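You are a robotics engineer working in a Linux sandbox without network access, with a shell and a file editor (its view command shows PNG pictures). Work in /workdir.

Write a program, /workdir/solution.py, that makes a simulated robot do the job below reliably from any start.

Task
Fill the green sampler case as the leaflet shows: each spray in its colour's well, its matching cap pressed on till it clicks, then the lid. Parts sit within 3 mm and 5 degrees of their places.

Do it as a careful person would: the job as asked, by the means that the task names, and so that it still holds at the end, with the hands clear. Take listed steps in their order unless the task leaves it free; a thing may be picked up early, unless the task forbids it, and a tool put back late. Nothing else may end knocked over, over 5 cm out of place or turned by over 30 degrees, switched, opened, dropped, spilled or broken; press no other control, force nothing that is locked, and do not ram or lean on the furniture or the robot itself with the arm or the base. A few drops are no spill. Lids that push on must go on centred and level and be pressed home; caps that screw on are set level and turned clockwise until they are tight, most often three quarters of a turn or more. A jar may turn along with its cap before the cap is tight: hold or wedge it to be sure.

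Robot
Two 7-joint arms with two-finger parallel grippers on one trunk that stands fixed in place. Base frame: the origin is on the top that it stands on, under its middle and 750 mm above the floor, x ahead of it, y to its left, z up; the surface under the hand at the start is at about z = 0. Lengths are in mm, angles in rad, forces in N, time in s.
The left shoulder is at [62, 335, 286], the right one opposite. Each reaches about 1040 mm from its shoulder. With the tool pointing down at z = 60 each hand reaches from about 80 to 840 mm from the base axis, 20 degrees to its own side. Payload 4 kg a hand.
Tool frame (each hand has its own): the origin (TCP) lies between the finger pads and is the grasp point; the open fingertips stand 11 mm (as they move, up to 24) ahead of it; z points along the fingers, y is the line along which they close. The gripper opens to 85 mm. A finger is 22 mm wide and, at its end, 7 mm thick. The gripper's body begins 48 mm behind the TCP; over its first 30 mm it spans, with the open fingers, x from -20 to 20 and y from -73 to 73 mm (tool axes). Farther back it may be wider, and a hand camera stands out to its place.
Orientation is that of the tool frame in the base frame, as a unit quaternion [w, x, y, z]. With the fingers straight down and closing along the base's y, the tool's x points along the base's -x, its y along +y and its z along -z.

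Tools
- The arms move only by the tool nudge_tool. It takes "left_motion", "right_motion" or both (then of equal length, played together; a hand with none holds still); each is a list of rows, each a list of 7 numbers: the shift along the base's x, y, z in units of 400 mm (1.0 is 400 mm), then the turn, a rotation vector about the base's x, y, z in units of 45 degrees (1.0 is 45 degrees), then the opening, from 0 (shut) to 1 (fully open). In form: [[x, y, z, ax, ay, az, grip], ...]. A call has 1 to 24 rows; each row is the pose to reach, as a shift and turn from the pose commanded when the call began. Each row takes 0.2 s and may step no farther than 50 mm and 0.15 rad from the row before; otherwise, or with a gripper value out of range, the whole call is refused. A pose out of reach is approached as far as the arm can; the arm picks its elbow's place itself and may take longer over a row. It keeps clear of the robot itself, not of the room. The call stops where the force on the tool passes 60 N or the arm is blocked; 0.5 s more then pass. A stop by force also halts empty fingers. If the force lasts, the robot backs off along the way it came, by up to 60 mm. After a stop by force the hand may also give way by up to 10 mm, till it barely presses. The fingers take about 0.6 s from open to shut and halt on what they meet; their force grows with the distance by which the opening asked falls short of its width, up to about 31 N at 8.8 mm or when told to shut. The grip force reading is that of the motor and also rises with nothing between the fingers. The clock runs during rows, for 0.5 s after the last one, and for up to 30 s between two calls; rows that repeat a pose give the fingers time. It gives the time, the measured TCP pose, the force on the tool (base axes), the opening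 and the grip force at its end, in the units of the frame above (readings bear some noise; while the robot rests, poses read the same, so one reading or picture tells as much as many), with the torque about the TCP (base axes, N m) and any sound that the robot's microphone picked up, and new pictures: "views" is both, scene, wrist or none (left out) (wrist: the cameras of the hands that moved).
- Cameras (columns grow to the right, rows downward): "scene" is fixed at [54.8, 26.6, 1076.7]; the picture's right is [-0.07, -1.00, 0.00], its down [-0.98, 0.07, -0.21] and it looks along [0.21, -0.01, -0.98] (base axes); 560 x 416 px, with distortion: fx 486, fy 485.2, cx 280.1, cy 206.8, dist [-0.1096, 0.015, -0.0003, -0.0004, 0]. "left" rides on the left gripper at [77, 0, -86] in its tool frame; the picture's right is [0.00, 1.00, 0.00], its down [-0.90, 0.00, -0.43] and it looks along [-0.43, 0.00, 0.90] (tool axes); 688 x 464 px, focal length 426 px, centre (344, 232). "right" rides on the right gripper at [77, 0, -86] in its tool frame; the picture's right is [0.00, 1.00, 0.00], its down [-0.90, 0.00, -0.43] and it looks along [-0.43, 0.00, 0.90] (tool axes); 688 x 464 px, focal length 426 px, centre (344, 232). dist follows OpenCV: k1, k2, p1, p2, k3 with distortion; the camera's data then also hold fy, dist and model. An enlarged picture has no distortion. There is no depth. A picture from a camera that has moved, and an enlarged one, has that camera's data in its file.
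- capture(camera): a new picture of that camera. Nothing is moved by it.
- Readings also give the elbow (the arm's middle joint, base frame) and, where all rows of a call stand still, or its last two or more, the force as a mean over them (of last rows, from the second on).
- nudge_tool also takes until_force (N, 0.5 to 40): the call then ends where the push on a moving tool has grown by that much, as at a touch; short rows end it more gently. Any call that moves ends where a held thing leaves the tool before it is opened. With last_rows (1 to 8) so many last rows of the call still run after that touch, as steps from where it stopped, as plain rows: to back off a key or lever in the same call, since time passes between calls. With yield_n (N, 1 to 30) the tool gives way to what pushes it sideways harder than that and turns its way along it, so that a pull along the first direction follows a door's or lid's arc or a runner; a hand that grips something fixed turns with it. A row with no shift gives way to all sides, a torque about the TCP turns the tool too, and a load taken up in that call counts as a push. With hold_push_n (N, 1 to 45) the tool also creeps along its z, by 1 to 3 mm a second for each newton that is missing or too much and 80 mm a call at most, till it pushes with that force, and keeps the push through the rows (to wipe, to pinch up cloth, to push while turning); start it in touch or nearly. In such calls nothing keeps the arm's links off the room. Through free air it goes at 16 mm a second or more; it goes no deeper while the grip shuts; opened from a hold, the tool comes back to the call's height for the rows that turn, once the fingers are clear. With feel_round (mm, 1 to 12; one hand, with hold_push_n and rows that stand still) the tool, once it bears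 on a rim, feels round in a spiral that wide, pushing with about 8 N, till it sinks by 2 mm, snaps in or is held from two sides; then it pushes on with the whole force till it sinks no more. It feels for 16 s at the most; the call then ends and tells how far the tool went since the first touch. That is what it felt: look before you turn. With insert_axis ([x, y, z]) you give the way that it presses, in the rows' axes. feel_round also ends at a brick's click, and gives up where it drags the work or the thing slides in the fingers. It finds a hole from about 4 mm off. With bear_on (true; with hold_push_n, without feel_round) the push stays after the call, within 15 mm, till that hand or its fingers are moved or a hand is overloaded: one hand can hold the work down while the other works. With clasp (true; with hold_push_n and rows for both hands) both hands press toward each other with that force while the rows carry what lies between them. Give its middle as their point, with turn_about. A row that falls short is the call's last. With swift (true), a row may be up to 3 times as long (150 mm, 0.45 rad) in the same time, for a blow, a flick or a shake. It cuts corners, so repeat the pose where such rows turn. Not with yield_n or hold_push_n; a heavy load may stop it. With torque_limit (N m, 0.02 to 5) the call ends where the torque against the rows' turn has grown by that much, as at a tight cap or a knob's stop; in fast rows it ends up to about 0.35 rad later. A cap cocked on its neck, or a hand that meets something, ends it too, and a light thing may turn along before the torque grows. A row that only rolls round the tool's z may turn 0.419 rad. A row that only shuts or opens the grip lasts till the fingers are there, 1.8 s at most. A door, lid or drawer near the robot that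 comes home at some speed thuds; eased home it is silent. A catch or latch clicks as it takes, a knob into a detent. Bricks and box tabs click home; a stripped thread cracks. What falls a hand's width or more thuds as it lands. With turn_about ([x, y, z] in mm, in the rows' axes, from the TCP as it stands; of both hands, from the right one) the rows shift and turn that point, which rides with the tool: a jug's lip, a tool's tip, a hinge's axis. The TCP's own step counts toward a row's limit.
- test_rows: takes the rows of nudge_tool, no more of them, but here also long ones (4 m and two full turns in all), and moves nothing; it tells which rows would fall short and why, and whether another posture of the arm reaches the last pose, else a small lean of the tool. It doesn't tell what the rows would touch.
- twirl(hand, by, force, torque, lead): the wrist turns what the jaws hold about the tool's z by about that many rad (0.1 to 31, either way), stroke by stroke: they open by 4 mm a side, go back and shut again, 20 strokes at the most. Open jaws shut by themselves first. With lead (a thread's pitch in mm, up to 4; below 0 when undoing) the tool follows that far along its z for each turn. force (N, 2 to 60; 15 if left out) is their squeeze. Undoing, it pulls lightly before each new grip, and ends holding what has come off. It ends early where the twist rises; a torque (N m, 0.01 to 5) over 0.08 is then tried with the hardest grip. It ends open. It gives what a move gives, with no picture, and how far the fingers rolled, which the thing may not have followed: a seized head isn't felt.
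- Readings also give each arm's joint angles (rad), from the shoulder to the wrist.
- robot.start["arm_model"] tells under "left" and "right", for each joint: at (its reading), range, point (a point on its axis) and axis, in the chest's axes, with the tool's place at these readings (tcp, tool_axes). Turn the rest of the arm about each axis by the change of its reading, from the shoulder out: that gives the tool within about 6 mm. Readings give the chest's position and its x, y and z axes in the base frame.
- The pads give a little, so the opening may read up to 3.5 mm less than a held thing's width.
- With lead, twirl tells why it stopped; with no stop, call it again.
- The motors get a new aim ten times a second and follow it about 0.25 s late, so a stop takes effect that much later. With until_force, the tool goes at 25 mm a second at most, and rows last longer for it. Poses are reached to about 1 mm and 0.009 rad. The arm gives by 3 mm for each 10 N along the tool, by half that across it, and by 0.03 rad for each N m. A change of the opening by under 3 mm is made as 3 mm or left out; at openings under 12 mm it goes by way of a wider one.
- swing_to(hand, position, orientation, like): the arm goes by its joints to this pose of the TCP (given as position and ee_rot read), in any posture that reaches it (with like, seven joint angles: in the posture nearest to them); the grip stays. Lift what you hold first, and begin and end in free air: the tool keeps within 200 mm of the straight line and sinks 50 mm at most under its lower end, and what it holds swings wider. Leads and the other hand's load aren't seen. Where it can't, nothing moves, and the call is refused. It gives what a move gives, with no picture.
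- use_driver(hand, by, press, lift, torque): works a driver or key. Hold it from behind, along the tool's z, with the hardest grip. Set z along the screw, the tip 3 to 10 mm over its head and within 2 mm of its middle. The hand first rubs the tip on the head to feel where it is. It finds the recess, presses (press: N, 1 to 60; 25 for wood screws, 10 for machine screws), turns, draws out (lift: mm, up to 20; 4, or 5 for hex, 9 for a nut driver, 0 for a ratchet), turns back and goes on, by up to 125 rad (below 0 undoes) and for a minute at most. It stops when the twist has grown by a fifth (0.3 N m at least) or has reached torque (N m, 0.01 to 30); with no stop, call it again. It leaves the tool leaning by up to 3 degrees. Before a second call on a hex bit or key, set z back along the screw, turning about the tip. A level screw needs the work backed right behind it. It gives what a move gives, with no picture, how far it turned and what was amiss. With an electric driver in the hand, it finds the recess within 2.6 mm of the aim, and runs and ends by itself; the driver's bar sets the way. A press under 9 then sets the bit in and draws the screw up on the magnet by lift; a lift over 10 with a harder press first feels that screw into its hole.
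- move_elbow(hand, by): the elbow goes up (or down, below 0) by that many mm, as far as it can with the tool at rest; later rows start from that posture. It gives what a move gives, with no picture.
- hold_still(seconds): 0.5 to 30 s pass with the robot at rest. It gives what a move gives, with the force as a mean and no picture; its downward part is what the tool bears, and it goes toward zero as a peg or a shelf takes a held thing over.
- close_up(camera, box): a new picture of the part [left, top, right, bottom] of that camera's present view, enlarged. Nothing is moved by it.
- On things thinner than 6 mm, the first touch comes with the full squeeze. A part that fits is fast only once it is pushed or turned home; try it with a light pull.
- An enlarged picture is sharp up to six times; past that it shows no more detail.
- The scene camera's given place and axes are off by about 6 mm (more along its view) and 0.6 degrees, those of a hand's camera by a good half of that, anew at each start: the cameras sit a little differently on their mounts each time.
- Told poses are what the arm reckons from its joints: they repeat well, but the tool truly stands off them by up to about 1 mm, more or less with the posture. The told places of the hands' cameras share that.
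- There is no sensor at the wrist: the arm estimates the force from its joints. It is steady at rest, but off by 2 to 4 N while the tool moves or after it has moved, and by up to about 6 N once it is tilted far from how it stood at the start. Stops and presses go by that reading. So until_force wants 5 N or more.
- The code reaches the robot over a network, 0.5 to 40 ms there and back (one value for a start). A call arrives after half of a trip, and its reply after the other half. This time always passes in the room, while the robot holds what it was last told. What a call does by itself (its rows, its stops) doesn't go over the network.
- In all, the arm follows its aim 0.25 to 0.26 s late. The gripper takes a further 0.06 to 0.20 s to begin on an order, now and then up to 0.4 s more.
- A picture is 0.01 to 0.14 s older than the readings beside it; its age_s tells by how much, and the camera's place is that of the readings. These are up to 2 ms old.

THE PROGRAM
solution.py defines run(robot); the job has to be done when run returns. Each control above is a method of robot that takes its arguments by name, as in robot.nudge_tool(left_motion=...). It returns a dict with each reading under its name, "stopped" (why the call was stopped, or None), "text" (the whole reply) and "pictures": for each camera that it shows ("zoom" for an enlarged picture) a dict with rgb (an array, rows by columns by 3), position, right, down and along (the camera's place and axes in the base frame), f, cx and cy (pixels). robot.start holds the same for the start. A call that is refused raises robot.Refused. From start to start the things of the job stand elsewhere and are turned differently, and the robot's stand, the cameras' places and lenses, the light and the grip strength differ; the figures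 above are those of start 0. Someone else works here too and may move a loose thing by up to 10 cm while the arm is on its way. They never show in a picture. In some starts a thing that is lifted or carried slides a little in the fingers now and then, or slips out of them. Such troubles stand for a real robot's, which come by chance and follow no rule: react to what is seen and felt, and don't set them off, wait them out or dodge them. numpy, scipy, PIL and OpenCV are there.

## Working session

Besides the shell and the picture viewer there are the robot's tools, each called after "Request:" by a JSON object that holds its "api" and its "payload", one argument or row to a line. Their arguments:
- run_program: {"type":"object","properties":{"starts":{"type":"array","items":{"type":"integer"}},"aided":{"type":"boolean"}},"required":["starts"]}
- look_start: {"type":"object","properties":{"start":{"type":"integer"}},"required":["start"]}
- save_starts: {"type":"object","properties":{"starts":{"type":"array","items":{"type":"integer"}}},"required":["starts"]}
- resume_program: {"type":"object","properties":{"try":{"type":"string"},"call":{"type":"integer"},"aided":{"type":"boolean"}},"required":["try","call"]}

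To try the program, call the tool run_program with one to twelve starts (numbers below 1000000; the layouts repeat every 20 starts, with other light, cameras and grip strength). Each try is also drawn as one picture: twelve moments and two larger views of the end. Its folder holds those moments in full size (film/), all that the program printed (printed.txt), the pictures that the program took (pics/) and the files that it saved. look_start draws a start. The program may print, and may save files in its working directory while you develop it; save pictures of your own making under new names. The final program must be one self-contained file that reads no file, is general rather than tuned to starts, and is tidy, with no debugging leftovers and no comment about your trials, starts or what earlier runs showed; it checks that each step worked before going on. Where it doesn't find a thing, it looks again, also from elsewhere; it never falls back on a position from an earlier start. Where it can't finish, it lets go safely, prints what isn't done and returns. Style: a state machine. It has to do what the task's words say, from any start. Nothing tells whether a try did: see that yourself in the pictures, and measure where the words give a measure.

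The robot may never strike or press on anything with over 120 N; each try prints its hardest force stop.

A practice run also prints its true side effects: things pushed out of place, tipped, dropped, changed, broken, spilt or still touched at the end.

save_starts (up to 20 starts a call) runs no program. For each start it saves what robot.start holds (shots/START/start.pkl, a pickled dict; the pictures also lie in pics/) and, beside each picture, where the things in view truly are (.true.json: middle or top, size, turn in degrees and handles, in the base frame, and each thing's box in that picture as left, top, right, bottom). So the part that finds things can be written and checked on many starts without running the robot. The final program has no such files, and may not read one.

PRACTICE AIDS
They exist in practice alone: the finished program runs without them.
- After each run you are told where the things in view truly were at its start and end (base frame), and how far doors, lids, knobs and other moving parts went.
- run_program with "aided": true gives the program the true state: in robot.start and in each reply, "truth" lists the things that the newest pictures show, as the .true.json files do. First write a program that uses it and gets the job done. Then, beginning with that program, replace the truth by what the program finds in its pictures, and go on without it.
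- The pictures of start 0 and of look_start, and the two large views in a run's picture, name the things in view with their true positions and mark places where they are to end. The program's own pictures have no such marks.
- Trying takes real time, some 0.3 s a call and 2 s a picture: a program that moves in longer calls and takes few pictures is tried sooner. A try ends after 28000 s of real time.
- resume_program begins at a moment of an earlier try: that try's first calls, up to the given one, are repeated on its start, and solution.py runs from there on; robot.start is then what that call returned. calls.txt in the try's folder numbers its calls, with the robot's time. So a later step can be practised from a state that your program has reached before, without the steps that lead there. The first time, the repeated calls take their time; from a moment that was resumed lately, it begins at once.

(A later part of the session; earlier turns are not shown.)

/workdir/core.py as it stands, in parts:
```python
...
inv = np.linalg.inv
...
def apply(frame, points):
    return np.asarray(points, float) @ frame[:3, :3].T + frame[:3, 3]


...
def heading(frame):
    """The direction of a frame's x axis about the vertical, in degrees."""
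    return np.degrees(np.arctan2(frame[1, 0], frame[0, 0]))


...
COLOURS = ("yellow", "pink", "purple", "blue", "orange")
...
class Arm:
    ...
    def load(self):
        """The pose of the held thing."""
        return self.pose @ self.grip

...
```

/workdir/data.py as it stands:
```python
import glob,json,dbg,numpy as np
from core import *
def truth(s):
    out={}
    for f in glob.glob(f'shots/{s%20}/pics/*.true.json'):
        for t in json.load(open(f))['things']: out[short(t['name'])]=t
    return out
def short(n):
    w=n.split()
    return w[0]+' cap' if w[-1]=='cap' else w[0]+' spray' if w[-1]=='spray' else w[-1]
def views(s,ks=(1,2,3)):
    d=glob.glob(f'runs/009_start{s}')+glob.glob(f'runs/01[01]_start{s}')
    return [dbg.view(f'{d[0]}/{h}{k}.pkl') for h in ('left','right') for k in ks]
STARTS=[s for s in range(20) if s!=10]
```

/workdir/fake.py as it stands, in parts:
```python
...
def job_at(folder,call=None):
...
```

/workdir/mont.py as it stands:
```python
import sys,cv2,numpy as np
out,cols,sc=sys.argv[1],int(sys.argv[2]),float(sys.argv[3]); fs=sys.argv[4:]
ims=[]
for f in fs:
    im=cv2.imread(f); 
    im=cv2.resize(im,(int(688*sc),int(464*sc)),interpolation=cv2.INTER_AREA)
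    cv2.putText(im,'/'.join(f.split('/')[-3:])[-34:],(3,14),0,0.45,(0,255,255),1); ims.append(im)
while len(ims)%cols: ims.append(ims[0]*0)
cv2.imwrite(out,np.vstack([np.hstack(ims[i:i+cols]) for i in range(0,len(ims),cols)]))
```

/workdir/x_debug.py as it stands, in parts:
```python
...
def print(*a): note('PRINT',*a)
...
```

```bash
cd /workdir; cat src/i_job.py; cat x_debug.py; cat build.sh L.sh s.sh
```

```text
# --------------------------------------------------------------------------- the job

State = enum.Enum("State", "SURVEY CHOOSE SEARCH INSPECT PICK SET_DOWN PLACE VERIFY RECOVER FINISH GIVE_UP END")


class Job:
    """The state machine: each state is the method of its name and returns the next state."""

    STATIONS = ((350, 210, 390, 0, 25), (380, 210, 310), (330, 210, 310, 55, -8))
    PATIENCE = 14  # troubles within one step before the job is given up
    ASIDE = ((0, 0), (0, 0), (0.8, 0), (-0.8, 0), (0, 0.8), (0, -0.8))  # where one try after the other aims

    def __init__(self, robot):
        self.link, self.scene = Link(robot), Scene()
        self.arms = [Arm(self.link, "left"), Arm(self.link, "right")]
        self.planner, scene = Planner(self.scene, self.arms), self.scene
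        self.steps = ([InsertStep(scene, scene.insert, scene.case)]
                      + [SprayStep(scene, spray, scene.insert) for spray in scene.sprays]
                      + [CapStep(scene, cap, spray) for cap, spray in zip(scene.caps, scene.sprays)]
                      + [LidStep(scene, scene.lid, scene.insert)])
        self.step, self.arm, self.rest = self.steps[0], self.arms[0], None
        self.troubles = self.misses = 0

    def run(self, state=State.SURVEY):
        while state is not State.END:
            try:
                state = getattr(self, state.name.lower())()
            except Trouble as trouble:
                print(f"Trouble: {trouble}.")
                self.troubles += 1
                self.planner.doubt = 0.4 * (self.troubles - 1)
                state = State.RECOVER
            if self.troubles > self.PATIENCE and state is not State.END:
                state = State.GIVE_UP

    # ---- what the states share

    def other(self, arm):
        return self.arms[arm is self.arms[0]]

    def world(self, arm):
        """All that an arm keeps clear of on its way."""
        other = self.other(arm)
        solids = self.scene.obstacles() if self.scene.leaflet.seen else FIXTURES + [Solid(shift(620, 0, 135), (340, 700, 270))]
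        return solids + [TABLE, LOOSE] + other.model.solids(other.joints)

    def go(self, arm, target, purpose=None):
        """Takes an arm to a pose; if it fails, that pose, or the one it was to lead to, is shunned."""
        try:
            arm.travel(target, self.world(arm))
        except Trouble:
            self.planner.shunned.append((arm, target if purpose is None else purpose))
            raise

    def go_above(self, target):
        self.go(self.arm, self.arm.hover(target, self.scene.ground()), target)

    def park(self, arm):
        if norm(arm.pose[:3, 3] - arm.parking[:3, 3]) > 10:
            self.go(arm, arm.parking)

    def engage(self, arm):
        """Makes this the working arm, with the other one out of its way."""
        self.park(self.other(arm))
        self.arm = arm

    def sight(self, thing):
        view = self.arm.look(thing.place, thing.size.max() + 25).among(self.scene.screens(thing))
        return view.among([self.arm.held.solid(self.arm.load)]) if self.arm.held else view

    def confirm(self, thing, views, slack=None):
        if not self.scene.see(thing, views, slack=slack):
            self.scene.lose(thing)
            raise Trouble(f"the {thing.name} is not where it was")

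    def take_camera(self, *wanted):
        """Takes a camera to a lookout, if one is in reach; an arm that holds something does the looking itself."""
        choice = self.planner.lookout([self.arm] + [self.other(self.arm)] * (not self.arm.held), *wanted)
        if choice:
            self.engage(choice[0])
            self.go(*choice)
        return bool(choice)

    def look_at(self, thing, above, *choices):
        """An enlarged picture that shows all of a thing above some height, from the first choice of offsets that allows it."""
        corners, screens = thing.solid().corners(), self.scene.screens(thing)
        corners = corners[corners[:, 2] > above]
        for offsets in choices:
            if self.take_camera(thing.place, [offset for offset in offsets
                                              if not any(solid.blocks(corners, thing.place + offset).any() for solid in screens)]):
                return self.sight(thing)
        return None

    def study(self, thing, views, choices):
        """Adds a close look to these views, if one can be had, and finds the thing anew in them."""
        view = self.look_at(thing, 0, *choices)
        if view:
            views = views + [view]
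            frame, _ = thing.find(views, self.scene.board)
            thing.frame = thing.frame if frame is None else frame
            self.confirm(thing, views)
        return views

    def measure_grip(self):
        """Measures the held thing in the fingers; says whether it was seen there."""
        arm, thing = self.arm, self.arm.held
        if not self.step.is_held(arm):
            raise Trouble(f"the {thing.name} is not in the fingers")
        view = arm.look(arm.load[:3, 3], thing.size.max() + 20).among(self.scene.obstacles())
        grip = thing.in_hand(arm.grip, view.from_tool(), arm.gap)
        arm.grip = arm.grip if grip is None else grip
        return grip is not None

    def check_grip(self):
        if not self.measure_grip():
            self.misses += 2
            raise Trouble(f"the {self.arm.held.name} sits badly in the fingers")

    def let_go(self):
        arm, thing = self.arm, self.arm.held
        opening = arm.width + RELEASE
        thing.frame, thing.seen, arm.held = arm.load, True, None
        arm.set_opening(opening)
        arm.lift_clear(self.scene.ground())

    # ---- the states

    def survey(self):
        """Calibrates both cameras and finds the board, the leaflet and all parts that are in sight."""
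        scene, order = self.scene, sorted(self.arms, key=lambda arm: arm.side * arm.pose[1, 3])
        shots = {arm: [(arm.snap(), arm.pose)] for arm in order}
        for arm in order:
            arm.opening = OPEN
            arm.line(raised(arm.aim, 350), settle=0)
        for place, arm in itertools.product(self.STATIONS, order):
            self.go(arm, moved(station(arm, *place), self.planner.dice.uniform(-8, 8, 3) * min(self.troubles, 4)))
            shots[arm].append((arm.snap(), arm.pose))
        for arm in order:
            arm.calibrate(shots[arm])
        views = {arm: [arm.view(picture) for picture, _ in shots[arm][1:]] for arm in order}
        overviews, everything = [views[arm][0] for arm in order], sum(views.values(), [])
        for fixed in (scene.board, scene.leaflet):
            frame, _ = fixed.find(overviews, None)
            if frame is None:
                raise Trouble(f"the {fixed.name} is not to be seen")
            scene.move(fixed, frame)
        for arm in order:
            arm.mount = sharpen_mount(views[arm], scene.board)
        scene.board.frame = scene.board.refine(scene.board.frame, everything)[0]
        for thing in scene.parts:
            scene.seek(thing, everything)
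        return State.CHOOSE

    def choose(self):
        """Decides what the first step that is not done needs next."""
        if not self.step.done and self.step.base.seen and self.step.is_home():
            self.step.conclude()
        step = next((step for step in self.steps if not step.done), None)
        if step is None:
            return State.FINISH
        if step is not self.step:
            self.step, self.troubles, self.planner.doubt, self.planner.shunned = step, 0, 0.0, []
        if not step.base.seen or not (step.thing.seen or self.arm.held):
            return State.SEARCH
        if self.arm.held:
            return State.PLACE if self.rest is None and self.misses < 4 else State.SET_DOWN
        return State.PICK if step.thing.oriented else State.INSPECT

    def search(self):
        """Looks for the missing base or thing: from here, over its last place, then all over the table."""
        thing = self.step.thing if self.step.base.seen else self.scene.anchor(self.step.base)
        last = thing.place * (1, 1, 0)
        far = sorted(grid((170, 420), (-480, -240, 0, 240, 480), (0,)), key=lambda point: norm(point - last))
        views = []
        for point in [None, last, last + 120 * Y, last - 120 * Y] + far:
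            if point is None or self.take_camera(point, [330 * Z] + cone(330, 20)):
                view = self.arm.look()
                views.append(view.without([self.arm.held.solid(self.arm.load)]) if self.arm.held else view)
                if self.scene.seek(thing, views[-3:]):
                    return State.CHOOSE
        self.troubles += self.PATIENCE // 3
        raise Trouble(f"the {thing.name} is not to be found")

    def inspect(self):
        """Looks at a cap from above, to learn how it lies, and at one end, to learn which is the open one."""
        cap = self.step.thing
        views = self.study(cap, [], [cone(distance, slant, 12) for distance, slant in ((210, 17), (300, 27))])
        if cap.lies():
            views = self.study(cap, views, [
                [offset for offset in cone(distance, slant, 36) if abs(unit(offset * (1, 1, 0)) @ cap.frame[:3, 2]) > least]
                for distance, slant, least in ((210, 45, 0.99), (210, 35, 0.8), (300, 40, 0.6), (400, 30, 0.6))])
        if views:
            cap.orient(views[-1])
        if not cap.oriented:
            raise Trouble(f"the open end of the {cap.name} is in doubt")
        return State.CHOOSE

    def pick(self):
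        step, thing = self.step, self.step.thing
        _, arm, thing.frame, hold, self.rest = self.planner.plan(step, self.arm)
        self.engage(arm)
        arm.opening, self.misses = thing.width(hold) + step.spare, 0
        self.go_above(thing.frame @ hold)
        self.confirm(thing, [self.sight(thing)])
        arm.line(raised(thing.frame @ hold, arm.aim[2, 3]))
        if arm.feel(moved(thing.frame @ hold, 2 * Z), 8):
            self.scene.lose(thing)
            self.planner.shunned.append((arm, thing.frame @ hold))
            raise Trouble(f"the hand met something on its way to the {thing.name}")
        view = self.sight(thing)
        if view.reaches(thing.place[None]).all():
            self.confirm(thing, [view])
        arm.steer(thing.frame @ hold)
        arm.set_opening(step.closed)
        grip = inv(arm.pose) @ thing.frame
        arm.held, arm.grip, thing.seen = thing, pose(inv(hold)[:3, :3], grip[:3, 3] * (1, 0, 1)), False
        arm.lift_clear(self.scene.ground())
        self.check_grip()
        return State.CHOOSE

    def set_down(self):
        """Lays the held thing on a free place, to take it anew."""
        arm, planned = self.arm, self.rest is not None
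        rest, self.rest, self.misses = self.rest if planned else self.planner.rest(self.step, arm), None, 4
        self.troubles += 1
        self.go_above(rest @ inv(arm.grip))
        if planned:
            self.check_grip()
        arm.feel(moved(rest, 8 * Z) @ inv(arm.grip), 8) or arm.feel(rest @ inv(arm.grip), 6, 1.5)
        self.let_go()
        self.step.thing.frame = rest
        self.step.thing.oriented = planned or type(self.step.thing).oriented
        self.confirm(self.step.thing, [self.sight(self.step.thing)])
        return State.CHOOSE

    def place(self):
        """Measures the base and the grip, and seats the held thing."""
        step, arm = self.step, self.arm
        goal, cost = self.planner.goal(step, arm, inv(arm.grip))
        if not np.isfinite(cost):
            return State.SET_DOWN
        self.misses, views = self.misses + 1, []
        for viewpoint in self.planner.viewpoints(step, arm, goal):
            self.go(arm, viewpoint, goal @ inv(arm.grip))
            views.append(self.sight(step.base))
        self.confirm(step.base, views, step.base_slack)
        goal = step.goal_like(goal)
        goal = level(goal[:3, 3], heading(goal)) @ shift(*self.ASIDE[step.tries % len(self.ASIDE)])
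        self.go_above(goal @ inv(arm.grip))
        if arm.feel(moved(goal, (step.entry + 10) * Z) @ inv(arm.grip), 8):
            raise Trouble(f"the {step.thing.name} met something on its way down")
        self.check_grip()
        step.tries += 1
        if not step.seat(arm, goal):
            raise Trouble(f"the {step.thing.name} did not go home")
        if not step.clicked:
            self.measure_grip()
            if arm.load[2, 3] - goal[2, 3] > 3.5:
                raise Trouble(f"the {step.thing.name} stuck on its way home")
        self.let_go()
        return State.VERIFY

    def verify(self):
        """Looks whether the thing that was let go over its base is home."""
        step, thing = self.step, self.step.thing
        thing.seen, view = False, self.sight(thing)
        for slant in (25, 45, None):
            if view and self.scene.see(thing, [view], step.guesses(), SEATED) and step.is_home():
                return State.CHOOSE
            view = slant and self.look_at(thing, thing.place[2], cone(150 + thing.size.max(), slant, 12))
        raise Trouble(f"the {thing.name} is not in its place")

    def recover(self):
        """Takes stock after a trouble and gets the hand into free air."""
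        arm, step = self.arm, self.step
        for each in self.arms:
            each.aim = each.pose
        if not self.scene.leaflet.seen:
            return State.SURVEY
        dropped = arm.held and not step.is_held(arm)
        if dropped:
            step.thing.frame, arm.held = arm.load, None
        if not arm.held:
            arm.set_opening(max(arm.opening, step.thing.size[1] + RELEASE))
        arm.lift_clear(self.scene.ground())
        if arm.held and self.misses < 4:
            self.check_grip()
        if dropped and norm((step.thing.place - step.goals()[0][:3, 3])[:2]) < 12:
            step.thing.frame = moved(step.thing.frame, (step.goals()[0][2, 3] - step.thing.place[2]) * Z)
            return State.VERIFY
        return State.CHOOSE

    def finish(self):
        self.park(self.arm)
        print("The sampler case is filled and closed.")
        return State.END

    def give_up(self):
        """Sets down what is held, gets the hand clear and says what is left to do."""
        arm = self.arm
        arm.aim = arm.pose
        if arm.held and not self.step.is_held(arm):
            arm.held = None
        if arm.held:
            with contextlib.suppress(Trouble):
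                arm.lift_clear(self.scene.ground())
                self.set_down()
        with contextlib.suppress(Trouble):
            if arm.held:
                arm.lower(arm.load[2, 3], 8, 5)
                self.let_go()
            arm.lift_clear(self.scene.ground())
            self.park(arm)
        print("Not in place: " + (", ".join(step.thing.name for step in self.steps if not step.done) or "nothing") + ".")
        return State.END


def run(robot):
    Job(robot).run()

import pickle,time as _time
np.set_printoptions(precision=1,suppress=True,linewidth=170)
K=np.array((1,1,1,57.3,57.3,57.3)); KEPT=[]; JOB=[]; T0=_time.time()
def note(*a):
    t=JOB[0].link.readings['time'] if JOB else 0
    open('log.txt','a').write(f'{t:.0f} '+' '.join(f'{x:.2f}' if isinstance(x,float) else str(x) for x in a)+'\n')
def print(*a): note('PRINT',*a)
def keep(tag,view,shape,frame):
    im=view.rgb[...,::-1].astype(np.uint8).copy()
    raw=cv2.imencode('.jpg',im,[1,96])[1]
    e=shape(apply(inv(frame),view.eye))
    im[view.hidden>0]=(im[view.hidden>0]*0.7+np.array([40,0,40])).astype(np.uint8)
    P=apply(frame,e[:,:3])
    for (u,v),ok in zip(view.project(P),view.reaches(P)):
        if abs(u)<1e4 and abs(v)<1e4: cv2.circle(im,(int(round(u*16)),int(round(v*16))),10,(0,0,255) if ok else (255,128,0),-1,cv2.LINE_AA,4)
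    n=f'k{len(KEPT):03d}_{tag}'; KEPT.append(n)
    cv2.imwrite(n+'.jpg',im)
    d={k:x for k,x in vars(view).items() if k not in('tints','rgb','blockers','hidden')}
    pickle.dump(dict(d,png=cv2.imencode('.png',view.hidden)[1],jpg=raw,frame=frame,blocks=[(s.frame,2*s.half,s.round) for s in view.blockers]),open(n+'.pkl','wb'))
    return n[:4]
TRUTH={}; NCALL=[0]
def true_of(thing):
    w=thing.name.split()
    for n,p in TRUTH.items():
        if all(x in n for x in w) and (('cap' in n)==('cap' in w)): return p
def terr(thing,frame):
    p=true_of(thing); return '' if p is None else f'err {frame[:3,3]-p}'
def wrap(cls,name):
    old=getattr(cls,name)
    def deco(f): setattr(cls,name,lambda *a,**k: f(old,*a,**k))
    return deco
@wrap(Link,'call')
def _(old,self,control,**k):
    try: r=old(self,control,**k)
    except Trouble as e: note('REFUSED',str(e)[:70],np.round(self.readings[k.get('hand','left')+'_joint angles'],2).tolist(),np.round(k.get('like',0),2).tolist()); raise
    NCALL[0]+=1
    if r.get('truth'):
        TRUTH.clear()
        for t in r['truth']:
            if 'centre' in t: TRUTH[t['name']]=np.array(t['centre'],float)
    if r.get('heard'): note('heard',r['heard'])
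    if r.get('stopped') and 'as much as was asked' not in r['stopped']: note('STOP',r['stopped'][:110])
    return r
MERIT=[]
@wrap(Thing,'refine')
def _(old,self,*a,**k):
    r=old(self,*a,**k); MERIT.append(r); return r
@wrap(Scene,'see')
def _(old,self,thing,views,*a,**k):
    MERIT.clear(); f0=thing.frame; ok=old(self,thing,views,*a,**k); f,sh,m=max(MERIT,key=lambda r:r[2])
    note('  see' if ok else '  UNSEEN',thing.name,sh,m,difference(f0,f)*K,terr(thing,f),*[keep('see',v,thing.edges,f) for v in views]); return ok
@wrap(Scene,'seek')
def _(old,self,thing,views):
    MERIT.clear(); ok=old(self,thing,views); m=max([r[2] for r in MERIT]+[0.])
    if len(views)<6: note('  seek',thing.name,ok,m,thing.place,terr(thing,thing.frame),keep('seek',views[-1],thing.edges,thing.frame))
    elif not ok: note('  NOT FOUND',thing.name,m)
    return ok
@wrap(Thing,'in_hand')
def _(old,self,grip,view,gap):
    g=old(self,grip,view,gap); sh=lambda e:self.held_edges(e,gap); G=grip if g is None else g
    _,s,n=fit(sh,G,[view],(.01,)*6,(0.4,))
    note('  grip' if g is not None else '  NOGRIP',s,n,difference(grip,G)*K,gap,terr(self,JOB[0].arm.pose@G),keep('grip',view,sh,G)); return g
@wrap(Cap,'orient')
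def _(old,self,view):
    old(self,view); facing=self.frame if self.frame[:3,2]@(view.eye-self.place)<0 else self.frame@turn(X,180)
    note('  bore',self.bore_contrast(view,facing),self.frame[:3,2])
@wrap(Planner,'plan')
def _(old,self,step,w):
    t=_time.time(); p=old(self,step,w)
    note('  plan',p.arm.name,f'lean {angle(-p.hold[:3,2],Z):.0f}',p.cost,'' if p.rest is None else f'rest {p.rest[:3,3]} {p.rest[:3,2]}',f'cpu {_time.time()-t:.0f}'); return p
def _seat(old,self,arm,goal):
    ok=old(self,arm,goal); off=inv(goal)@arm.load
    note('  seat',ok,untwist(off)*K,arm.reading('force')); return ok
for c in (InsertStep,SprayStep,CapStep,LidStep): wrap(c,'seat')(_seat)
@wrap(Arm,'feel')
def _(old,self,target,force,*a):
    hit=old(self,target,force,*a)
    if hit and self.held: note('  felt',force,'h',self.load[2,3]-JOB[0].step.goals()[0][2,3])
    return hit
@wrap(Arm,'travel')
def _(old,self,target,solids):
    try: return old(self,target,solids)
    except Trouble as e:
        if 'no free way' in str(e): pickle.dump(dict(name=self.name,aim=self.aim,readings={k:v for k,v in self.link.readings.items() if k!='pictures'},target=target,solids=[(s.frame,2*s.half,s.round) for s in solids],held=self.held and self.held.name,grip=self.grip),open(f'travel{int(self.link.readings["time"])}.pkl','wb'))
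        raise
def snapshot(job):
    things=[job.scene.board,job.scene.leaflet]+job.scene.parts
    return dict(things={t.name:(t.frame,t.seen,t.oriented) for t in things},packed=[t.name for t in job.scene.packed],done=[(s.done,s.clicked) for s in job.steps],
      arms=[dict(mount=a.mount,told_mount=a.told_mount,opening=a.opening,grip=a.grip,held=a.held and a.held.name) for a in job.arms],arm=job.arms.index(job.arm),step=job.steps.index(job.step),rest=job.rest,misses=job.misses,
      readings={k:v for k,v in job.link.readings.items() if k not in('pictures','truth')})
SNAPS={}
Job.PATIENCE=8
def _state(name):
    def f(old,self):
        if not JOB: JOB.append(self); pickle.dump(self.link.robot.start,open('start.pkl','wb'))
        if name!='choose': note(name.upper(),self.step.thing.name,f'#{NCALL[0]}')
        else: SNAPS[NCALL[0]]=snapshot(self); pickle.dump(SNAPS,open('snaps.pkl','wb'))
        if name in('finish','give_up'): note('real time',_time.time()-T0)
        return old(self)
    return f
for s in State:
    if s is not State.END: wrap(Job,s.name.lower())(_state(s.name.lower()))
def restore(robot,folder,call):
    d=pickle.load(open(f'/workdir/runs/{folder}/snaps.pkl','rb'))[call]; now=dict(robot.start)
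    robot.start={**pickle.load(open(f'/workdir/runs/{folder}/start.pkl','rb')),**d['readings'],**{k:v for k,v in now.items() if k!='pictures'}}
    job=Job(robot); T={t.name:t for t in [job.scene.board,job.scene.leaflet]+job.scene.parts}; NCALL[0]=call
    for n,f in d['things'].items(): T[n].frame,T[n].seen,T[n].oriented=f
    job.scene.packed=[T[n] for n in d['packed']]
    for s,x in zip(job.steps,d['done']): s.done,s.clicked=x
    for a,x in zip(job.arms,d['arms']): vars(a).update(x); a.held=T.get(x['held'])
    job.arm=job.arms[d['arm']]; job.step=job.steps[d['step']]; job.rest=d['rest']; job.misses=d['misses']
    return job
#!/bin/sh
# ./build.sh            -> solution.py with debugging;  ./build.sh final -> clean;  ./build.sh FOLDER CALL -> resume
cd /workdir; cat src/[a-z]_*.py > core.py
if [ "$1" = final ]; then cp core.py solution.py; else cat core.py x_debug.py > solution.py; fi
if [ -n "$2" ]; then printf 'def run(robot): restore(robot,"%s",%s).run(State.CHOOSE)\n' "$1" "$2" >> solution.py; fi
python3 -m py_compile core.py solution.py
#!/bin/sh
awk -v a=$3 -v b=$4 '$1>=a && $1<=b' runs/$1_start$2/log.txt | cut -c1-${5:-140}; echo
#!/bin/sh
# summary of runs
for d in runs/$1_*; do echo "== $d"; grep -E "PRINT|STOP|UNSEEN|NOT FOUND|NOGRIP|heard (thud|cr)" $d/log.txt | cut -c1-${2:-130}; grep -A12 Traceback $d/printed.txt 2>/dev/null | tail -6; done
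```

```bash
cd /workdir; ./L.sh 039 24 0 60 170; grep -n -E "pink cap" runs/039_start24/log.txt | head -40 | cut -c1-170; cat dbg.py fake.py | head -80
```

```text
0 SURVEY insert #0
42   NOT FOUND blue spray 0.64
42   NOT FOUND orange spray 0.62
42 PICK insert #20
42   plan left lean 0 0.31  cpu 0

107:431 INSPECT pink cap #226
108:443   see pink cap 0.63 1.06 [ 0.7  0.4 -0.   0.   0.   0.2] err [-0.2 -0.9 -8.5] k059
109:461   UNSEEN pink cap 0.34 0.67 [-0.  -0.  -0.1  0.   0.   0. ] err [-0.3 -0.9 -8.6] k060 k061
110:461 PRINT Trouble: the pink cap is not where it was.
111:461 RECOVER pink cap #235
112:467 SEARCH pink cap #237
113:467   seek pink cap True 0.95 [ 186.7 -268.9    8.6] err [ 3.7 -3.9 -8.4] k062
114:467 INSPECT pink cap #238
115:471   see pink cap 0.49 1.14 [-0.  0.  0.  0.  0.  0.] err [ 3.6 -0.2 -8.4] k063
116:476   see pink cap 0.28 0.78 [-0.7 -0.3  0.   0.   0.  -0. ] err [ 2.9 -0.5 -8.4] k064 k065
118:476 PRINT Trouble: the open end of the pink cap is in doubt.
119:476 RECOVER pink cap #242
120:482 INSPECT pink cap #244
121:485   see pink cap 0.50 1.10 [-0.  0.  0.  0.  0.  0.] err [ 3.5  0.  -8.4] k066
122:490   see pink cap 0.29 0.77 [-0.7 -0.3  0.   0.   0.  -0. ] err [ 2.8 -0.3 -8.4] k067 k068
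124:490 PRINT Trouble: the open end of the pink cap is in doubt.
125:490 RECOVER pink cap #248
126:496 INSPECT pink cap #250
127:499   see pink cap 0.50 0.99 [-0.  0.  0.  0.  0. -0.] err [ 2.4 -0.8 -8.4] k069
128:503   see pink cap 0.43 0.93 [ 1.2 -2.2  0.   0.   0.  -0.1] err [ 3.  -3.4 -8.4] k070 k071
130:503 PICK pink cap #254
132:525   see pink cap 0.29 1.01 [-1.3  2.7  0.  -0.  -0.  -0.1] err [ 1.7 -0.7 -8.4] k072
133:531 PRINT Trouble: the hand met something on its way to the pink cap.
134:531 RECOVER pink cap #260
135:534 SEARCH pink cap #262
136:534   seek pink cap True 1.22 [ 184.3 -264.8    8.5] err [ 1.3  0.2 -9.5] k073
137:534 INSPECT pink cap #263
138:538   see pink cap 0.50 1.07 [ 0.  -0.   0.1 -0.1 -0.  -0. ] err [-0.4  2.7 -9.3] k074
139:553   UNSEEN pink cap 0.35 0.66 [-0.6  1.   0.  -0.  -0.  -0. ] err [-1.   3.8 -9.5] k075 k076
140:553 PRINT Trouble: the pink cap is not where it was.
141:553 RECOVER pink cap #269
142:559 SEARCH pink cap #271
143:559   seek pink cap False 0.71 [ 182.6 -262.3    8.5] err [-0.4  2.7 -9.5] k077
144:574   seek pink cap True 0.84 [ 180.2 -264.3    8.6] err [-2.8  0.7 -9.4] k078
145:574 INSPECT pink cap #278
146:589   see pink cap 0.59 1.14 [-0.8 -0.4  0.  -0.  -0.   0. ] err [-1.8  0.3 -9.4] k079
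147:606   UNSEEN pink cap 0.32 0.69 [ 0.4  1.1 -0.  -0.  -0.  -0.1] err [-1.5  1.4 -9.5] k080 k081
148:606 PRINT Trouble: the pink cap is not where it was.
149:606 RECOVER pink cap #287
150:612 SEARCH pink cap #289
import pickle,cv2,numpy as np
def load(f): return pickle.load(open(f,'rb'))
def draw(view,items,k=1,gamma=1.0):
    "items: (shape, frame, bgr)"
    from core import apply,inv
    im=(255*(view.rgb[...,::-1]/255)**gamma).astype(np.uint8)
    im[view.hidden>0]=(im[view.hidden>0]*0.6+np.array([60,0,60])).astype(np.uint8)
    im=cv2.resize(im,None,fx=k,fy=k,interpolation=cv2.INTER_CUBIC)
    for shape,T,col in items:
        e=shape(apply(inv(T),view.eye)); 
        for u,v in (view.project(apply(T,e[:,:3]))+.5)*k-.5:
            if abs(u)<1e4 and abs(v)<1e4: cv2.circle(im,(int(round(u*16)),int(round(v*16))),12,col,-1,cv2.LINE_AA,4)
    return im
def tile(ims,cols,out):
    h=max(i.shape[0] for i in ims); w=max(i.shape[1] for i in ims)
    ims=[cv2.copyMakeBorder(i,0,h-i.shape[0],0,w-i.shape[1],0) for i in ims]
    while len(ims)%cols: ims.append(ims[0]*0)
    cv2.imwrite(out,np.vstack([np.hstack(ims[i:i+cols]) for i in range(0,len(ims),cols)]))
def view(f):
    from core import View,tints
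    d=load(f); v=View.__new__(View); v.__dict__.update(d); v.blockers=d.get("blockers",[]); v.rgb=v.rgb.astype(np.float32); v.tints=tints(cv2.GaussianBlur(v.rgb,(0,0),0.8)); return v
def kview(f):
    from core import View,tints,Solid
    d=load(f); v=View.__new__(View); v.__dict__.update(d); v.rgb=cv2.imdecode(d['jpg'],1)[...,::-1].astype(np.float32); v.tints=tints(cv2.GaussianBlur(v.rgb,(0,0),0.8))
    v.hidden=cv2.imdecode(d['png'],0); v.blockers=[Solid(*b) for b in d['blocks']]; return v
from data import *
import core,pickle
class Fake:
    class Refused(Exception): pass
    def __init__(s,n): s.start=pickle.load(open(f'shots/{n}/start.pkl','rb'))
def job_for(n):
    job=Job(Fake(n)); f=pickle.load(open(f'my/found{n}.pkl','rb'))
    for t in [job.scene.board,job.scene.leaflet]+job.scene.parts: t.frame=f[t.name]; t.seen=True
    return job
def job_at(folder,call=None):
    S=pickle.load(open(f'runs/{folder}/snaps.pkl','rb')); d=S[call or list(S)[-1]]
    r=Fake(0); r.start={**pickle.load(open(f'runs/{folder}/start.pkl','rb')),**d['readings']}
    job=Job(r); T={t.name:t for t in [job.scene.board,job.scene.leaflet]+job.scene.parts}
    for n,f in d['things'].items(): T[n].frame,T[n].seen,T[n].oriented=f
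    job.scene.packed=[T[n] for n in d['packed']]
    for s,x in zip(job.steps,d['done']): s.done,s.clicked=x
    for a,x in zip(job.arms,d['arms']): vars(a).update(x); a.held=T.get(x['held'])
    job.arm=job.arms[d['arm']]; job.step=job.steps[d['step']]; job.rest=d['rest']; job.misses=d['misses']
    return job
```

```bash
cd /workdir; grep -n "lid" runs/039_start25/log.txt | head -3; tail -70 runs/039_start25/log.txt | cut -c1-170; ls runs/039_start25 | grep -v "^k"
```

```text
189:753 PICK lid #389
191:766   UNSEEN lid 0.38 0.64 [-1.9 -8.6 -4.7  5.6 -3.5  1.2] err [-92.8  -1.6   2.4] k108
192:766 PRINT Trouble: the lid is not where it was.
630   plan left lean 42 2.02  cpu 1
650   see blue cap 0.88 1.68 [ 0.1 -0.3  0.2 -0.  -0.  -0. ] err [ 0.4  0.6 -1. ] k091
656   see blue cap 0.85 1.60 [-0.  -0.1 -0.1  0.   0.2 -0.5] err [ 0.4  0.6 -1.2] k092
660   grip 1.00 63 [ 0.7  0.   0.5  0.2  0.3 -0.4] 16.40 err [ 0.6 -0.3 -0.7] k093
660 PLACE blue cap #340
668   see blue spray 0.94 1.65 [-0.3  0.4  0.4  0.5  1.7 -0. ] err [-1.2  0.2 -0.7] k094 k095
671   grip 1.00 63 [-0.   0.  -0.9 -0.1  0.2  0.2] 16.40 err [-0.3 -0.1 -0.8] k096
682 heard snap
682   felt 20 h -1.32
683   seat True [ 0.7 -0.4 -0.8 -0.1  0.9 -0.3] [-0.4 -2.2 10.8]
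686 VERIFY blue cap #355
686   see blue cap 0.97 1.55 [  -1.1    0.1    0.7   -2.1    0.2 -179.9] err [-0.8  0.5 -0.8] k097
686 INSPECT orange cap #356
691   see orange cap 0.93 1.60 [-0. -0. -0.  0.  0. -0.] err [-0.1  0.2 -0.6] k098
701   see orange cap 0.71 1.27 [ 0. -0.  0. -0. -0. -0.] err [-0.7 -0.2 -0.8] k099 k100
701   bore 0.44680607 [-0.7  0.7 -0. ]
701 PICK orange cap #361
701   plan left lean 52 1.41  cpu 1
715   see orange cap 1.00 1.80 [-0.2  0.3  0.3  0.1  0.1 -0.1] err [-0.9  0.1 -0.5] k101
720   see orange cap 0.90 1.69 [ 0.1 -0.4 -0.3  0.   0.  -0.5] err [-0.8 -0.2 -0.7] k102
725   grip 0.98 62 [ 0.5  0.   0.5 -0.1 -0.3  0.3] 16.40 err [-0.  -0.5 -0. ] k103
725 PLACE orange cap #371
734   see orange spray 0.93 1.67 [-0.1 -0.2  0.3  0.2  0.8  0. ] err [-1.7  0.5 -1. ] k104 k105
738   grip 1.00 62 [ 0.   0.   0.1  0.  -0.2 -0. ] 16.40 err [-0.5  0.4 -1. ] k106
749 heard snap
749   felt 20 h -1.05
749   seat True [-0.  -1.1 -0.5 -0.4  0.7 -0.2] [-1.8 -2.2  8.9]
753 VERIFY orange cap #388
753   see orange cap 1.00 1.67 [   0.3    0.1    1.1   -1.8   -0.5 -179.8] err [-0.1  0.3 -0.5] k107
753 PICK lid #389
753   plan right lean 0 0.65  cpu 0
766   UNSEEN lid 0.38 0.64 [-1.9 -8.6 -4.7  5.6 -3.5  1.2] err [-92.8  -1.6   2.4] k108
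766 PRINT Trouble: the lid is not where it was.
766 RECOVER lid #394
768 SEARCH lid #396
768   seek lid True 1.15 [ 463.9 -274.9   34.2] err [-44.1  -0.9  -0.8] k109
768 PICK lid #397
768   plan right lean 0 0.35  cpu 0
771   see lid 0.74 1.11 [15.   0.2 -0.3 -1.2 -0.1  0. ] err [-29.1  -0.7  -1. ] k110
776   see lid 0.96 1.48 [ 0.  -0.1  0.3 -0.1  0.  -0. ] err [-29.   -0.8  -0.7] k111
781   grip 1.00 272 [-0.1 -0.1  2.1  0.  -4.2  0.1] 49.10 err [-28.5  -1.4   0.7] k112
781 PLACE lid #407
791   see insert 0.97 1.32 [-0.3  0.2 -0.6  0.1  0.  -0.3] err [-1.2  0.3 -0.8] k113 k114
795   felt 8 h 47.53
795 PRINT Trouble: the lid met something on its way down.
795 RECOVER lid #414
797   grip 1.00 291 [ -1.6   0.    3.7   0.  -18.4  -0.2] 49.10 err [21.6 -4.2  6.6] k115
797 PLACE lid #416
804   see insert 0.98 1.35 [ 0.  -0.3  0.4  0.1  0.1  0.1] err [-1.2  1.  -0.5] k116 k117
809   felt 8 h 40.90
809 PRINT Trouble: the lid met something on its way down.
809 RECOVER lid #424
811   grip 0.91 352 [ -1.5  -0.1   4.5   0.1 -21.3  -0.2] 49.10 err [14.1 -2.3  4.8] k118
811 PLACE lid #426
816   see insert 0.97 1.27 [ 2.1  1.1  1.7  1.2  0.1 -0.3] err [-0.1  1.   1.2] k119 k120
820   felt 8 h 50.98
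820 PRINT Trouble: the lid met something on its way down.
820 RECOVER lid #432
822   grip 1.00 415 [ 6.5  0.1 12.3 -0.3 -9.2  0.5] 49.10 err [-2.6  0.3 -0.9] k121
822 PLACE lid #434
826   see insert 0.98 1.19 [ 0.6 -0.3  0.1  0.4 -1.1  0.6] err [-0.4  0.7  1.3] k122 k123
832   grip 1.00 417 [ 0.1  0.   0.2 -0.   0.  -0. ] 49.10 err [-2.   0.6 -0.6] k124
844   felt 8 h -2.12
844   seat True [-2.9 -4.1 -2.1  0.3  0.2  0.1] [ 0.3 -1.7  3.7]
844   grip 1.00 417 [ 0.1 -0.   0.   0.  -0.1 -0.1] 49.10 err [-2.9  0.3 -0.8] k125
846 VERIFY lid #447
846   see lid 1.00 1.32 [ 0.7  0.   0.3 -0.1  0.1 -0.1] err [-2.2  0.3 -0.4] k126
846 FINISH lid #448
846 real time 1530.62
854 PRINT The sampler case is filled and closed.
calls.txt
film
film.png
log.txt
pics
printed.txt
snaps.pkl
solution.py
start.pkl
```

```bash
cd /workdir; R=runs/039_start25; python3 mont.py my/m.png 3 0.75 $R/k108*.jpg $R/k109*.jpg $R/k110*.jpg $R/k111*.jpg $R/k112*.jpg $R/k115*.jpg
```

```text
(no output)
```

View /workdir/my/m.png

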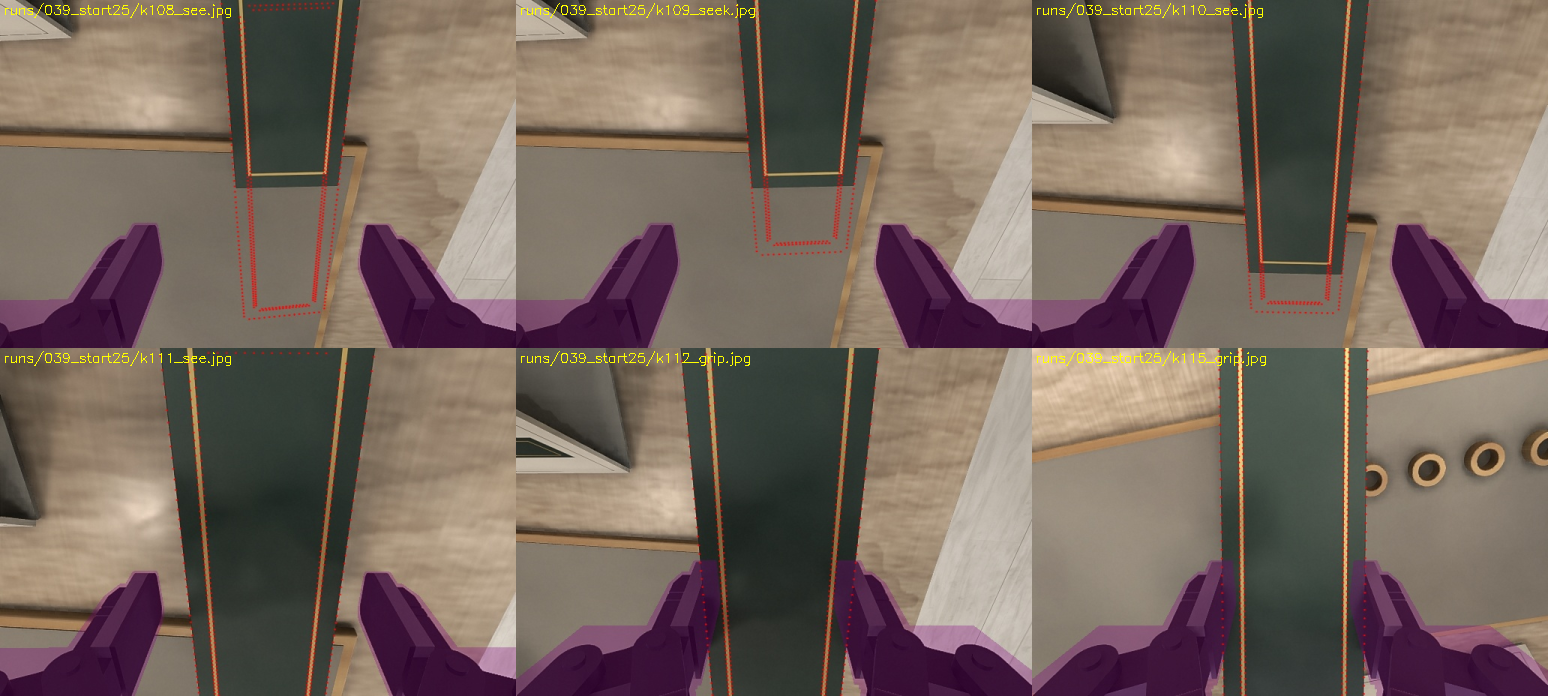

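```bash
cd /workdir; R=runs/039_start24; python3 mont.py my/m.png 3 0.75 $R/k059*.jpg $R/k061*.jpg $R/k062*.jpg $R/k063*.jpg $R/k072*.jpg $R/k077*.jpg; python3 - <<'E'
from fake import *
import numpy as np
job=job_at('039_start24',226)
b=job.scene.board
print(b.frame, heading(b.frame))
print(apply(inv(b.frame),[183,-265,18]), b.size/2)
import json,glob
for f in glob.glob('shots/4/pics/*.true.json')[:1]+glob.glob('shots/4/*.true.json')[:1]:
    for t in json.load(open(f)) if isinstance(json.load(open(f)),list) else [json.load(open(f))]: print(str(t)[:300])
E
```

```text
[[-2.35536262e-02  9.99722544e-01 -2.46740143e-04  3.13047194e+02]
 [-9.99722575e-01 -2.35536242e-02  1.10637580e-05  1.29948901e+02]
 [ 5.24906366e-06  2.46932283e-04  9.99999969e-01  4.07259034e+00]
 [ 0.00000000e+00  0.00000000e+00  0.00000000e+00  1.00000000e+00]] -91.34964818342533
[ 397.90248818 -120.70519494   13.95512748] [340.  132.5   4.5]
{'time_s': 0.0, 'things': [{'name': 'sampler case', 'centre': [280.0, 39.0, 25.0], 'size': [178.0, 50.0, 32.0], 'yaw': -44.0, 'tilt': 0, 'foot_top_z': [9.0, 41.0], 'box': [243, 162, 306, 238]}, {'name': 'foam insert', 'centre': [388.0, 359.0, 32.0], 'size': [171.0, 43.0, 46.0], 'yaw': -102.0, 'tilt'
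```

View /workdir/my/m.png

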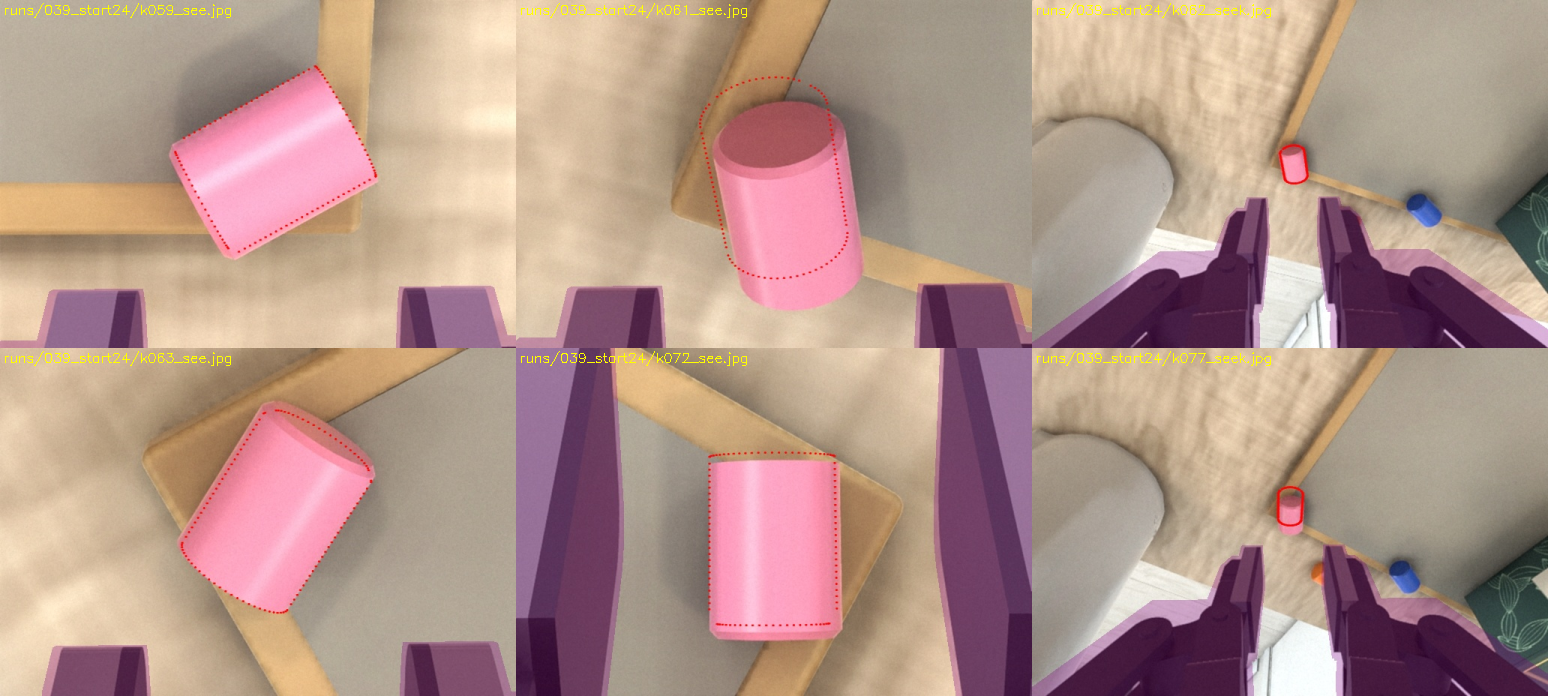

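```bash
cd /workdir; cat data.py t_find.py | head -80; ls runs/039_start24/pics | head -24; head -24 runs/039_start24/calls.txt | cut -c1-150; cat runs/039_start24/pics/$(ls runs/039_start24/pics | grep json | head -1) | cut -c1-600
```

```text
import glob,json,dbg,numpy as np
from core import *
def truth(s):
    out={}
    for f in glob.glob(f'shots/{s%20}/pics/*.true.json'):
        for t in json.load(open(f))['things']: out[short(t['name'])]=t
    return out
def short(n):
    w=n.split()
    return w[0]+' cap' if w[-1]=='cap' else w[0]+' spray' if w[-1]=='spray' else w[-1]
def views(s,ks=(1,2,3)):
    d=glob.glob(f'runs/009_start{s}')+glob.glob(f'runs/01[01]_start{s}')
    return [dbg.view(f'{d[0]}/{h}{k}.pkl') for h in ('left','right') for k in ks]
STARTS=[s for s in range(20) if s!=10]
from data import *
import sys,time,collections,pickle
np.set_printoptions(precision=1,suppress=True,linewidth=170)
def detect(vs,false=True):
    out={}
    hide=lambda vs,th:[v.without([th.solid()]) for v in vs] if th.frame is not None else vs
    def go(th,views,b):
        th.frame,sh=th.find(views,b); f=0
        if false and th.frame is not None and b is not None:
            big=[Solid(th.frame,th.size+6,th.round)]; f=th.find([v.without(big) for v in views],b)[1]
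        out[th.name]=(th,sh,f); return th
    B=go(Board(),vs[::3],None); sharpen_mount(vs[:3],B); sharpen_mount(vs[3:],B); B.frame=B.refine(B.frame,vs)[0]; L=go(Leaflet(),vs[::3],None); vs=[v.steep() for v in vs]
    vs=hide(vs,L)
    for th in [Lid(),Case(),Insert()]: vs=hide(vs,go(th,vs,B))
    for i in range(5): go(Spray(i),vs,B)
    for i in range(5): go(Cap(i),hide(vs,out[COLOURS[i]+' spray'][0]),B)
    return out
if __name__=='__main__':
  S=collections.defaultdict(list)
  for s in [int(a) for a in sys.argv[1:]] or STARTS:
    vs=views(s,(1,2,3)); t=truth(s); out=detect(vs); line=f'{s}'
    pickle.dump({k:o[0].frame for k,o in out.items()},open(f'my/found{s}.pkl','wb'))
    for k,(th,sh,f) in out.items():
        if th.frame is None: line+=f' | {k} MISSING'; continue
        S[k.split()[-1]].append((sh,f))
        if k not in t: continue
        c=np.array(t[k]['centre'],float); p=th.place
        if k=='leaflet': p=apply(th.frame,(96,0,133))
        if k=='board': p=p+6.5*Z
        e=norm(p-c); dy=0
        if not th.round: dy=(heading(th.frame)-t[k]['yaw']-90*(k=='leaflet')+90)%180-90
        else: dy=abs(90-angle(th.frame[:3,2],Z))-abs(90-t[k]['tilt'])
        if e>2.5 or abs(dy)>(5 if th.round else 1): line+=f' | {k} {p-c} {dy:.1f} sh{sh:.2f}'
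    print(line,flush=True)
  for k,a in S.items(): a=np.array(a); print(k,'true',np.percentile(a[:,0],[0,10,50]).round(2).tolist(),'false',np.percentile(a[:,1],[50,90,100]).round(2).tolist())
000_left.json
000_left.png
000_right.json
000_right.png
000_scene.json
000_scene.png
001_left.json
001_left.png
002_right.json
002_right.png
009_left.json
009_left.png
014_right.json
014_right.png
016_left.json
016_left.png
019_right.json
019_right.png
021_left.json
021_left.png
024_right.json
024_right.png
028_zoom.json
028_zoom.png
1 0.1 s capture
2 0.1 s capture
3 1.1 s nudge_tool
4 2.0 s nudge_tool
5 2.8 s nudge_tool
6 14.2 s swing_to
7 15.8 s nudge_tool
8 15.8 s capture
9 16.7 s nudge_tool
10 27.5 s swing_to
11 29.4 s nudge_tool
12 29.5 s capture
13 32.5 s nudge_tool
14 32.5 s capture
15 35.5 s nudge_tool
16 35.5 s capture
17 38.6 s nudge_tool
18 38.6 s capture
19 41.8 s nudge_tool
20 41.8 s capture
21 75.1 s nudge_tool
22 78.3 s nudge_tool
23 78.3 s close_up
24 79.6 s nudge_tool
{"position": [340.1, 194.3, 371.6], "right": [-0.001, 1.0, 0.0021], "down": [0.9028, 0.0, 0.4301], "along": [0.4301, 0.0023, -0.9028], "f": 426.2, "cx": 344.0, "cy": 232.0, "age_s": 0.044}
```

```bash
cd /workdir; python3 - <<'E'
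import pickle,glob,numpy as np
from core import *
for d in sorted(glob.glob('runs/03[6-9]_*')):
    try: S=pickle.load(open(d+'/snaps.pkl','rb'))
    except Exception as e: continue
    s=S[min(S)]; b=s['things']['board'][0]; l=s['things']['leaflet'][0]
    sp=[s['things'][c+' spray'] for c in COLOURS]
    loc=[apply(inv(b),f[:3,3]) for f,seen,_ in sp if seen]
    print(d,b[:3,3].round(1),round(heading(b),1),l[:2,3].round(0),round(heading(l),1),np.round(sorted(x[0] for x in loc),0), sum(not v[1] for v in s['things'].values()))
E
```

```text
runs/036_start0 [333.7  46.2   4.2] -89.7 [528.  -4.] 3.0 [-300. -252. -204. -156. -108.] 0
runs/036_start1 [279.7   9.4   4.2] -90.1 [467.  50.] 3.8 [-300. -252. -204. -156. -108.] 0
runs/036_start3 [280.8   0.4   4.1] -89.9 [477. -31.] -3.6 [-300. -252. -204. -156. -108.] 0
runs/036_start4 [310.8  55.7   4. ] -91.5 [513.  50.] -5.3 [-300. -253. -204. -156. -108.] 0
runs/036_start5 [280.9  -1.    4.3] -89.9 [459.  50.] 4.0 [-299. -252. -204. -155. -107.] 0
runs/036_start8 [278.   -1.9   4.4] -89.9 [465. -72.] 6.3 [-300. -252. -204. -156. -108.] 0
runs/037_start10 [329.2  70.4   4.1] -91.1 [528. -39.] -2.3 [-300. -252. -204. -156. -108.] 0
runs/037_start11 [281.1   0.8   4.4] -90.0 [455. -87.] 0.0 [-300. -252. -204. -156. -108.] 0
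runs/037_start14 [331.2  44.7   4.3] -90.4 [512.  27.] 2.8 [-300. -252. -204. -156. -108.] 0
runs/037_start15 [283.6  30.6   4.2] -90.9 [452. -15.] -0.2 [-300. -252. -204. -156. -108.] 0
runs/037_start3 [280.8   0.5   4.1] -90.0 [477. -31.] -3.6 [-300. -252. -204. -156. -108.] 0
runs/037_start5 [280.6  -1.    4.3] -89.8 [460.  51.] 4.3 [-300. -252. -204. -156. -107.] 0
runs/037_start6 [332.    4.6   4.1] -88.8 [497.  85.] 1.6 [-299. -251. -203. -156. -108.] 0
runs/037_start8 [278.   -1.6   4.4] -89.9 [465. -72.] 6.3 [-300. -252. -204. -156. -108.] 0
runs/038_start20 [333.3  46.    4.2] -89.8 [528.  -4.] 3.1 [-300. -252. -204. -156. -108.] 0
runs/038_start22 [332.7  43.6   4.3] -90.0 [511.  16.] 2.5 [-300. -252. -204. -156. -108.] 0
runs/038_start24 [312.9 129.9   4.1] -91.3 [515.  50.] -5.2 [-228.  -84.  -36.] 2
runs/038_start27 [319.6  59.2   4.1] -93.5 [514.  43.] 1.6 [-300. -252. -204. -156. -108.] 0
runs/038_start28 [277.8  -1.4   4.2] -89.8 [464. -72.] 6.4 [-300. -252. -204. -156. -108.] 0
runs/038_start29 [331.5  50.    4.2] -90.0 [506.  88.] -4.9 [-299. -252. -203. -156. -108.] 0
runs/038_start32 [326.1  44.4   4.2] -91.2 [532.  91.] -1.5 [-299. -251. -203. -155. -108.] 0
runs/038_start33 [325.7  45.2   4.1] -88.2 [506. 112.] -2.6 [-300. -252. -204. -156. -108.] 0
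runs/038_start36 [313.2  45.2   4. ] -90.8 [490.  70.] 4.1 [-300. -252. -204. -156. -108.] 0
runs/038_start37 [330.4  50.2   4.2] -90.0 [499.  50.] 1.6 [-300. -253. -204. -156. -108.] 0
runs/038_start38 [331.8  48.8   4.1] -89.9 [528.  59.] 3.2 [-300. -253. -205. -157. -108.] 0
runs/038_start39 [310.4  12.7   4.3] -89.1 [528. -66.] -1.0 [-300. -252. -204. -156. -108.] 0
runs/039_start20 [333.1  46.    4.2] -89.8 [528.  -4.] 3.1 [-300. -252. -204. -156. -108.] 0
runs/039_start21 [279.7   8.9   4.5] -90.0 [465.  49.] 3.8 [-300. -252. -204. -156. -108.] 0
runs/039_start22 [332.7  43.2   4.3] -89.9 [511.  16.] 2.4 [-300. -252. -204. -156. -108.] 0
runs/039_start24 [313.  129.9   4.1] -91.3 [515.  50.] -5.2 [-228.  -84.  -36.] 2
runs/039_start25 [280.6   0.8   4.3] -90.0 [460.  53.] 4.2 [-300. -252. -204. -156. -108.] 0
runs/039_start28 [277.9  -1.3   4.1] -89.7 [464. -72.] 6.4 [-300. -252. -204. -156. -108.] 0
runs/039_start29 [331.3  49.9   4.3] -90.0 [506.  88.] -4.6 [-300. -252. -204. -156. -108.] 0
runs/039_start31 [2.813e+02 2.000e-01 4.000e+00] -89.9 [457. -88.] -0.1 [-300. -252. -204. -156. -108.] 0
runs/039_start34 [331.9  44.5   4.3] -90.1 [513.  27.] 2.8 [-300. -252. -204. -156. -108.] 0
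runs/039_start35 [284.2  30.5   4.2] -90.8 [453. -16.] -0.4 [-300. -252. -204. -157. -108.] 0
runs/039_start36 [313.   45.5   4.1] -90.8 [490.  70.] 4.0 [-300. -252. -204. -156. -108.] 0
runs/039_start37 [330.3  50.3   4.1] -90.0 [499.  51.] 1.6 [-301. -252. -205. -156. -108.] 0
```

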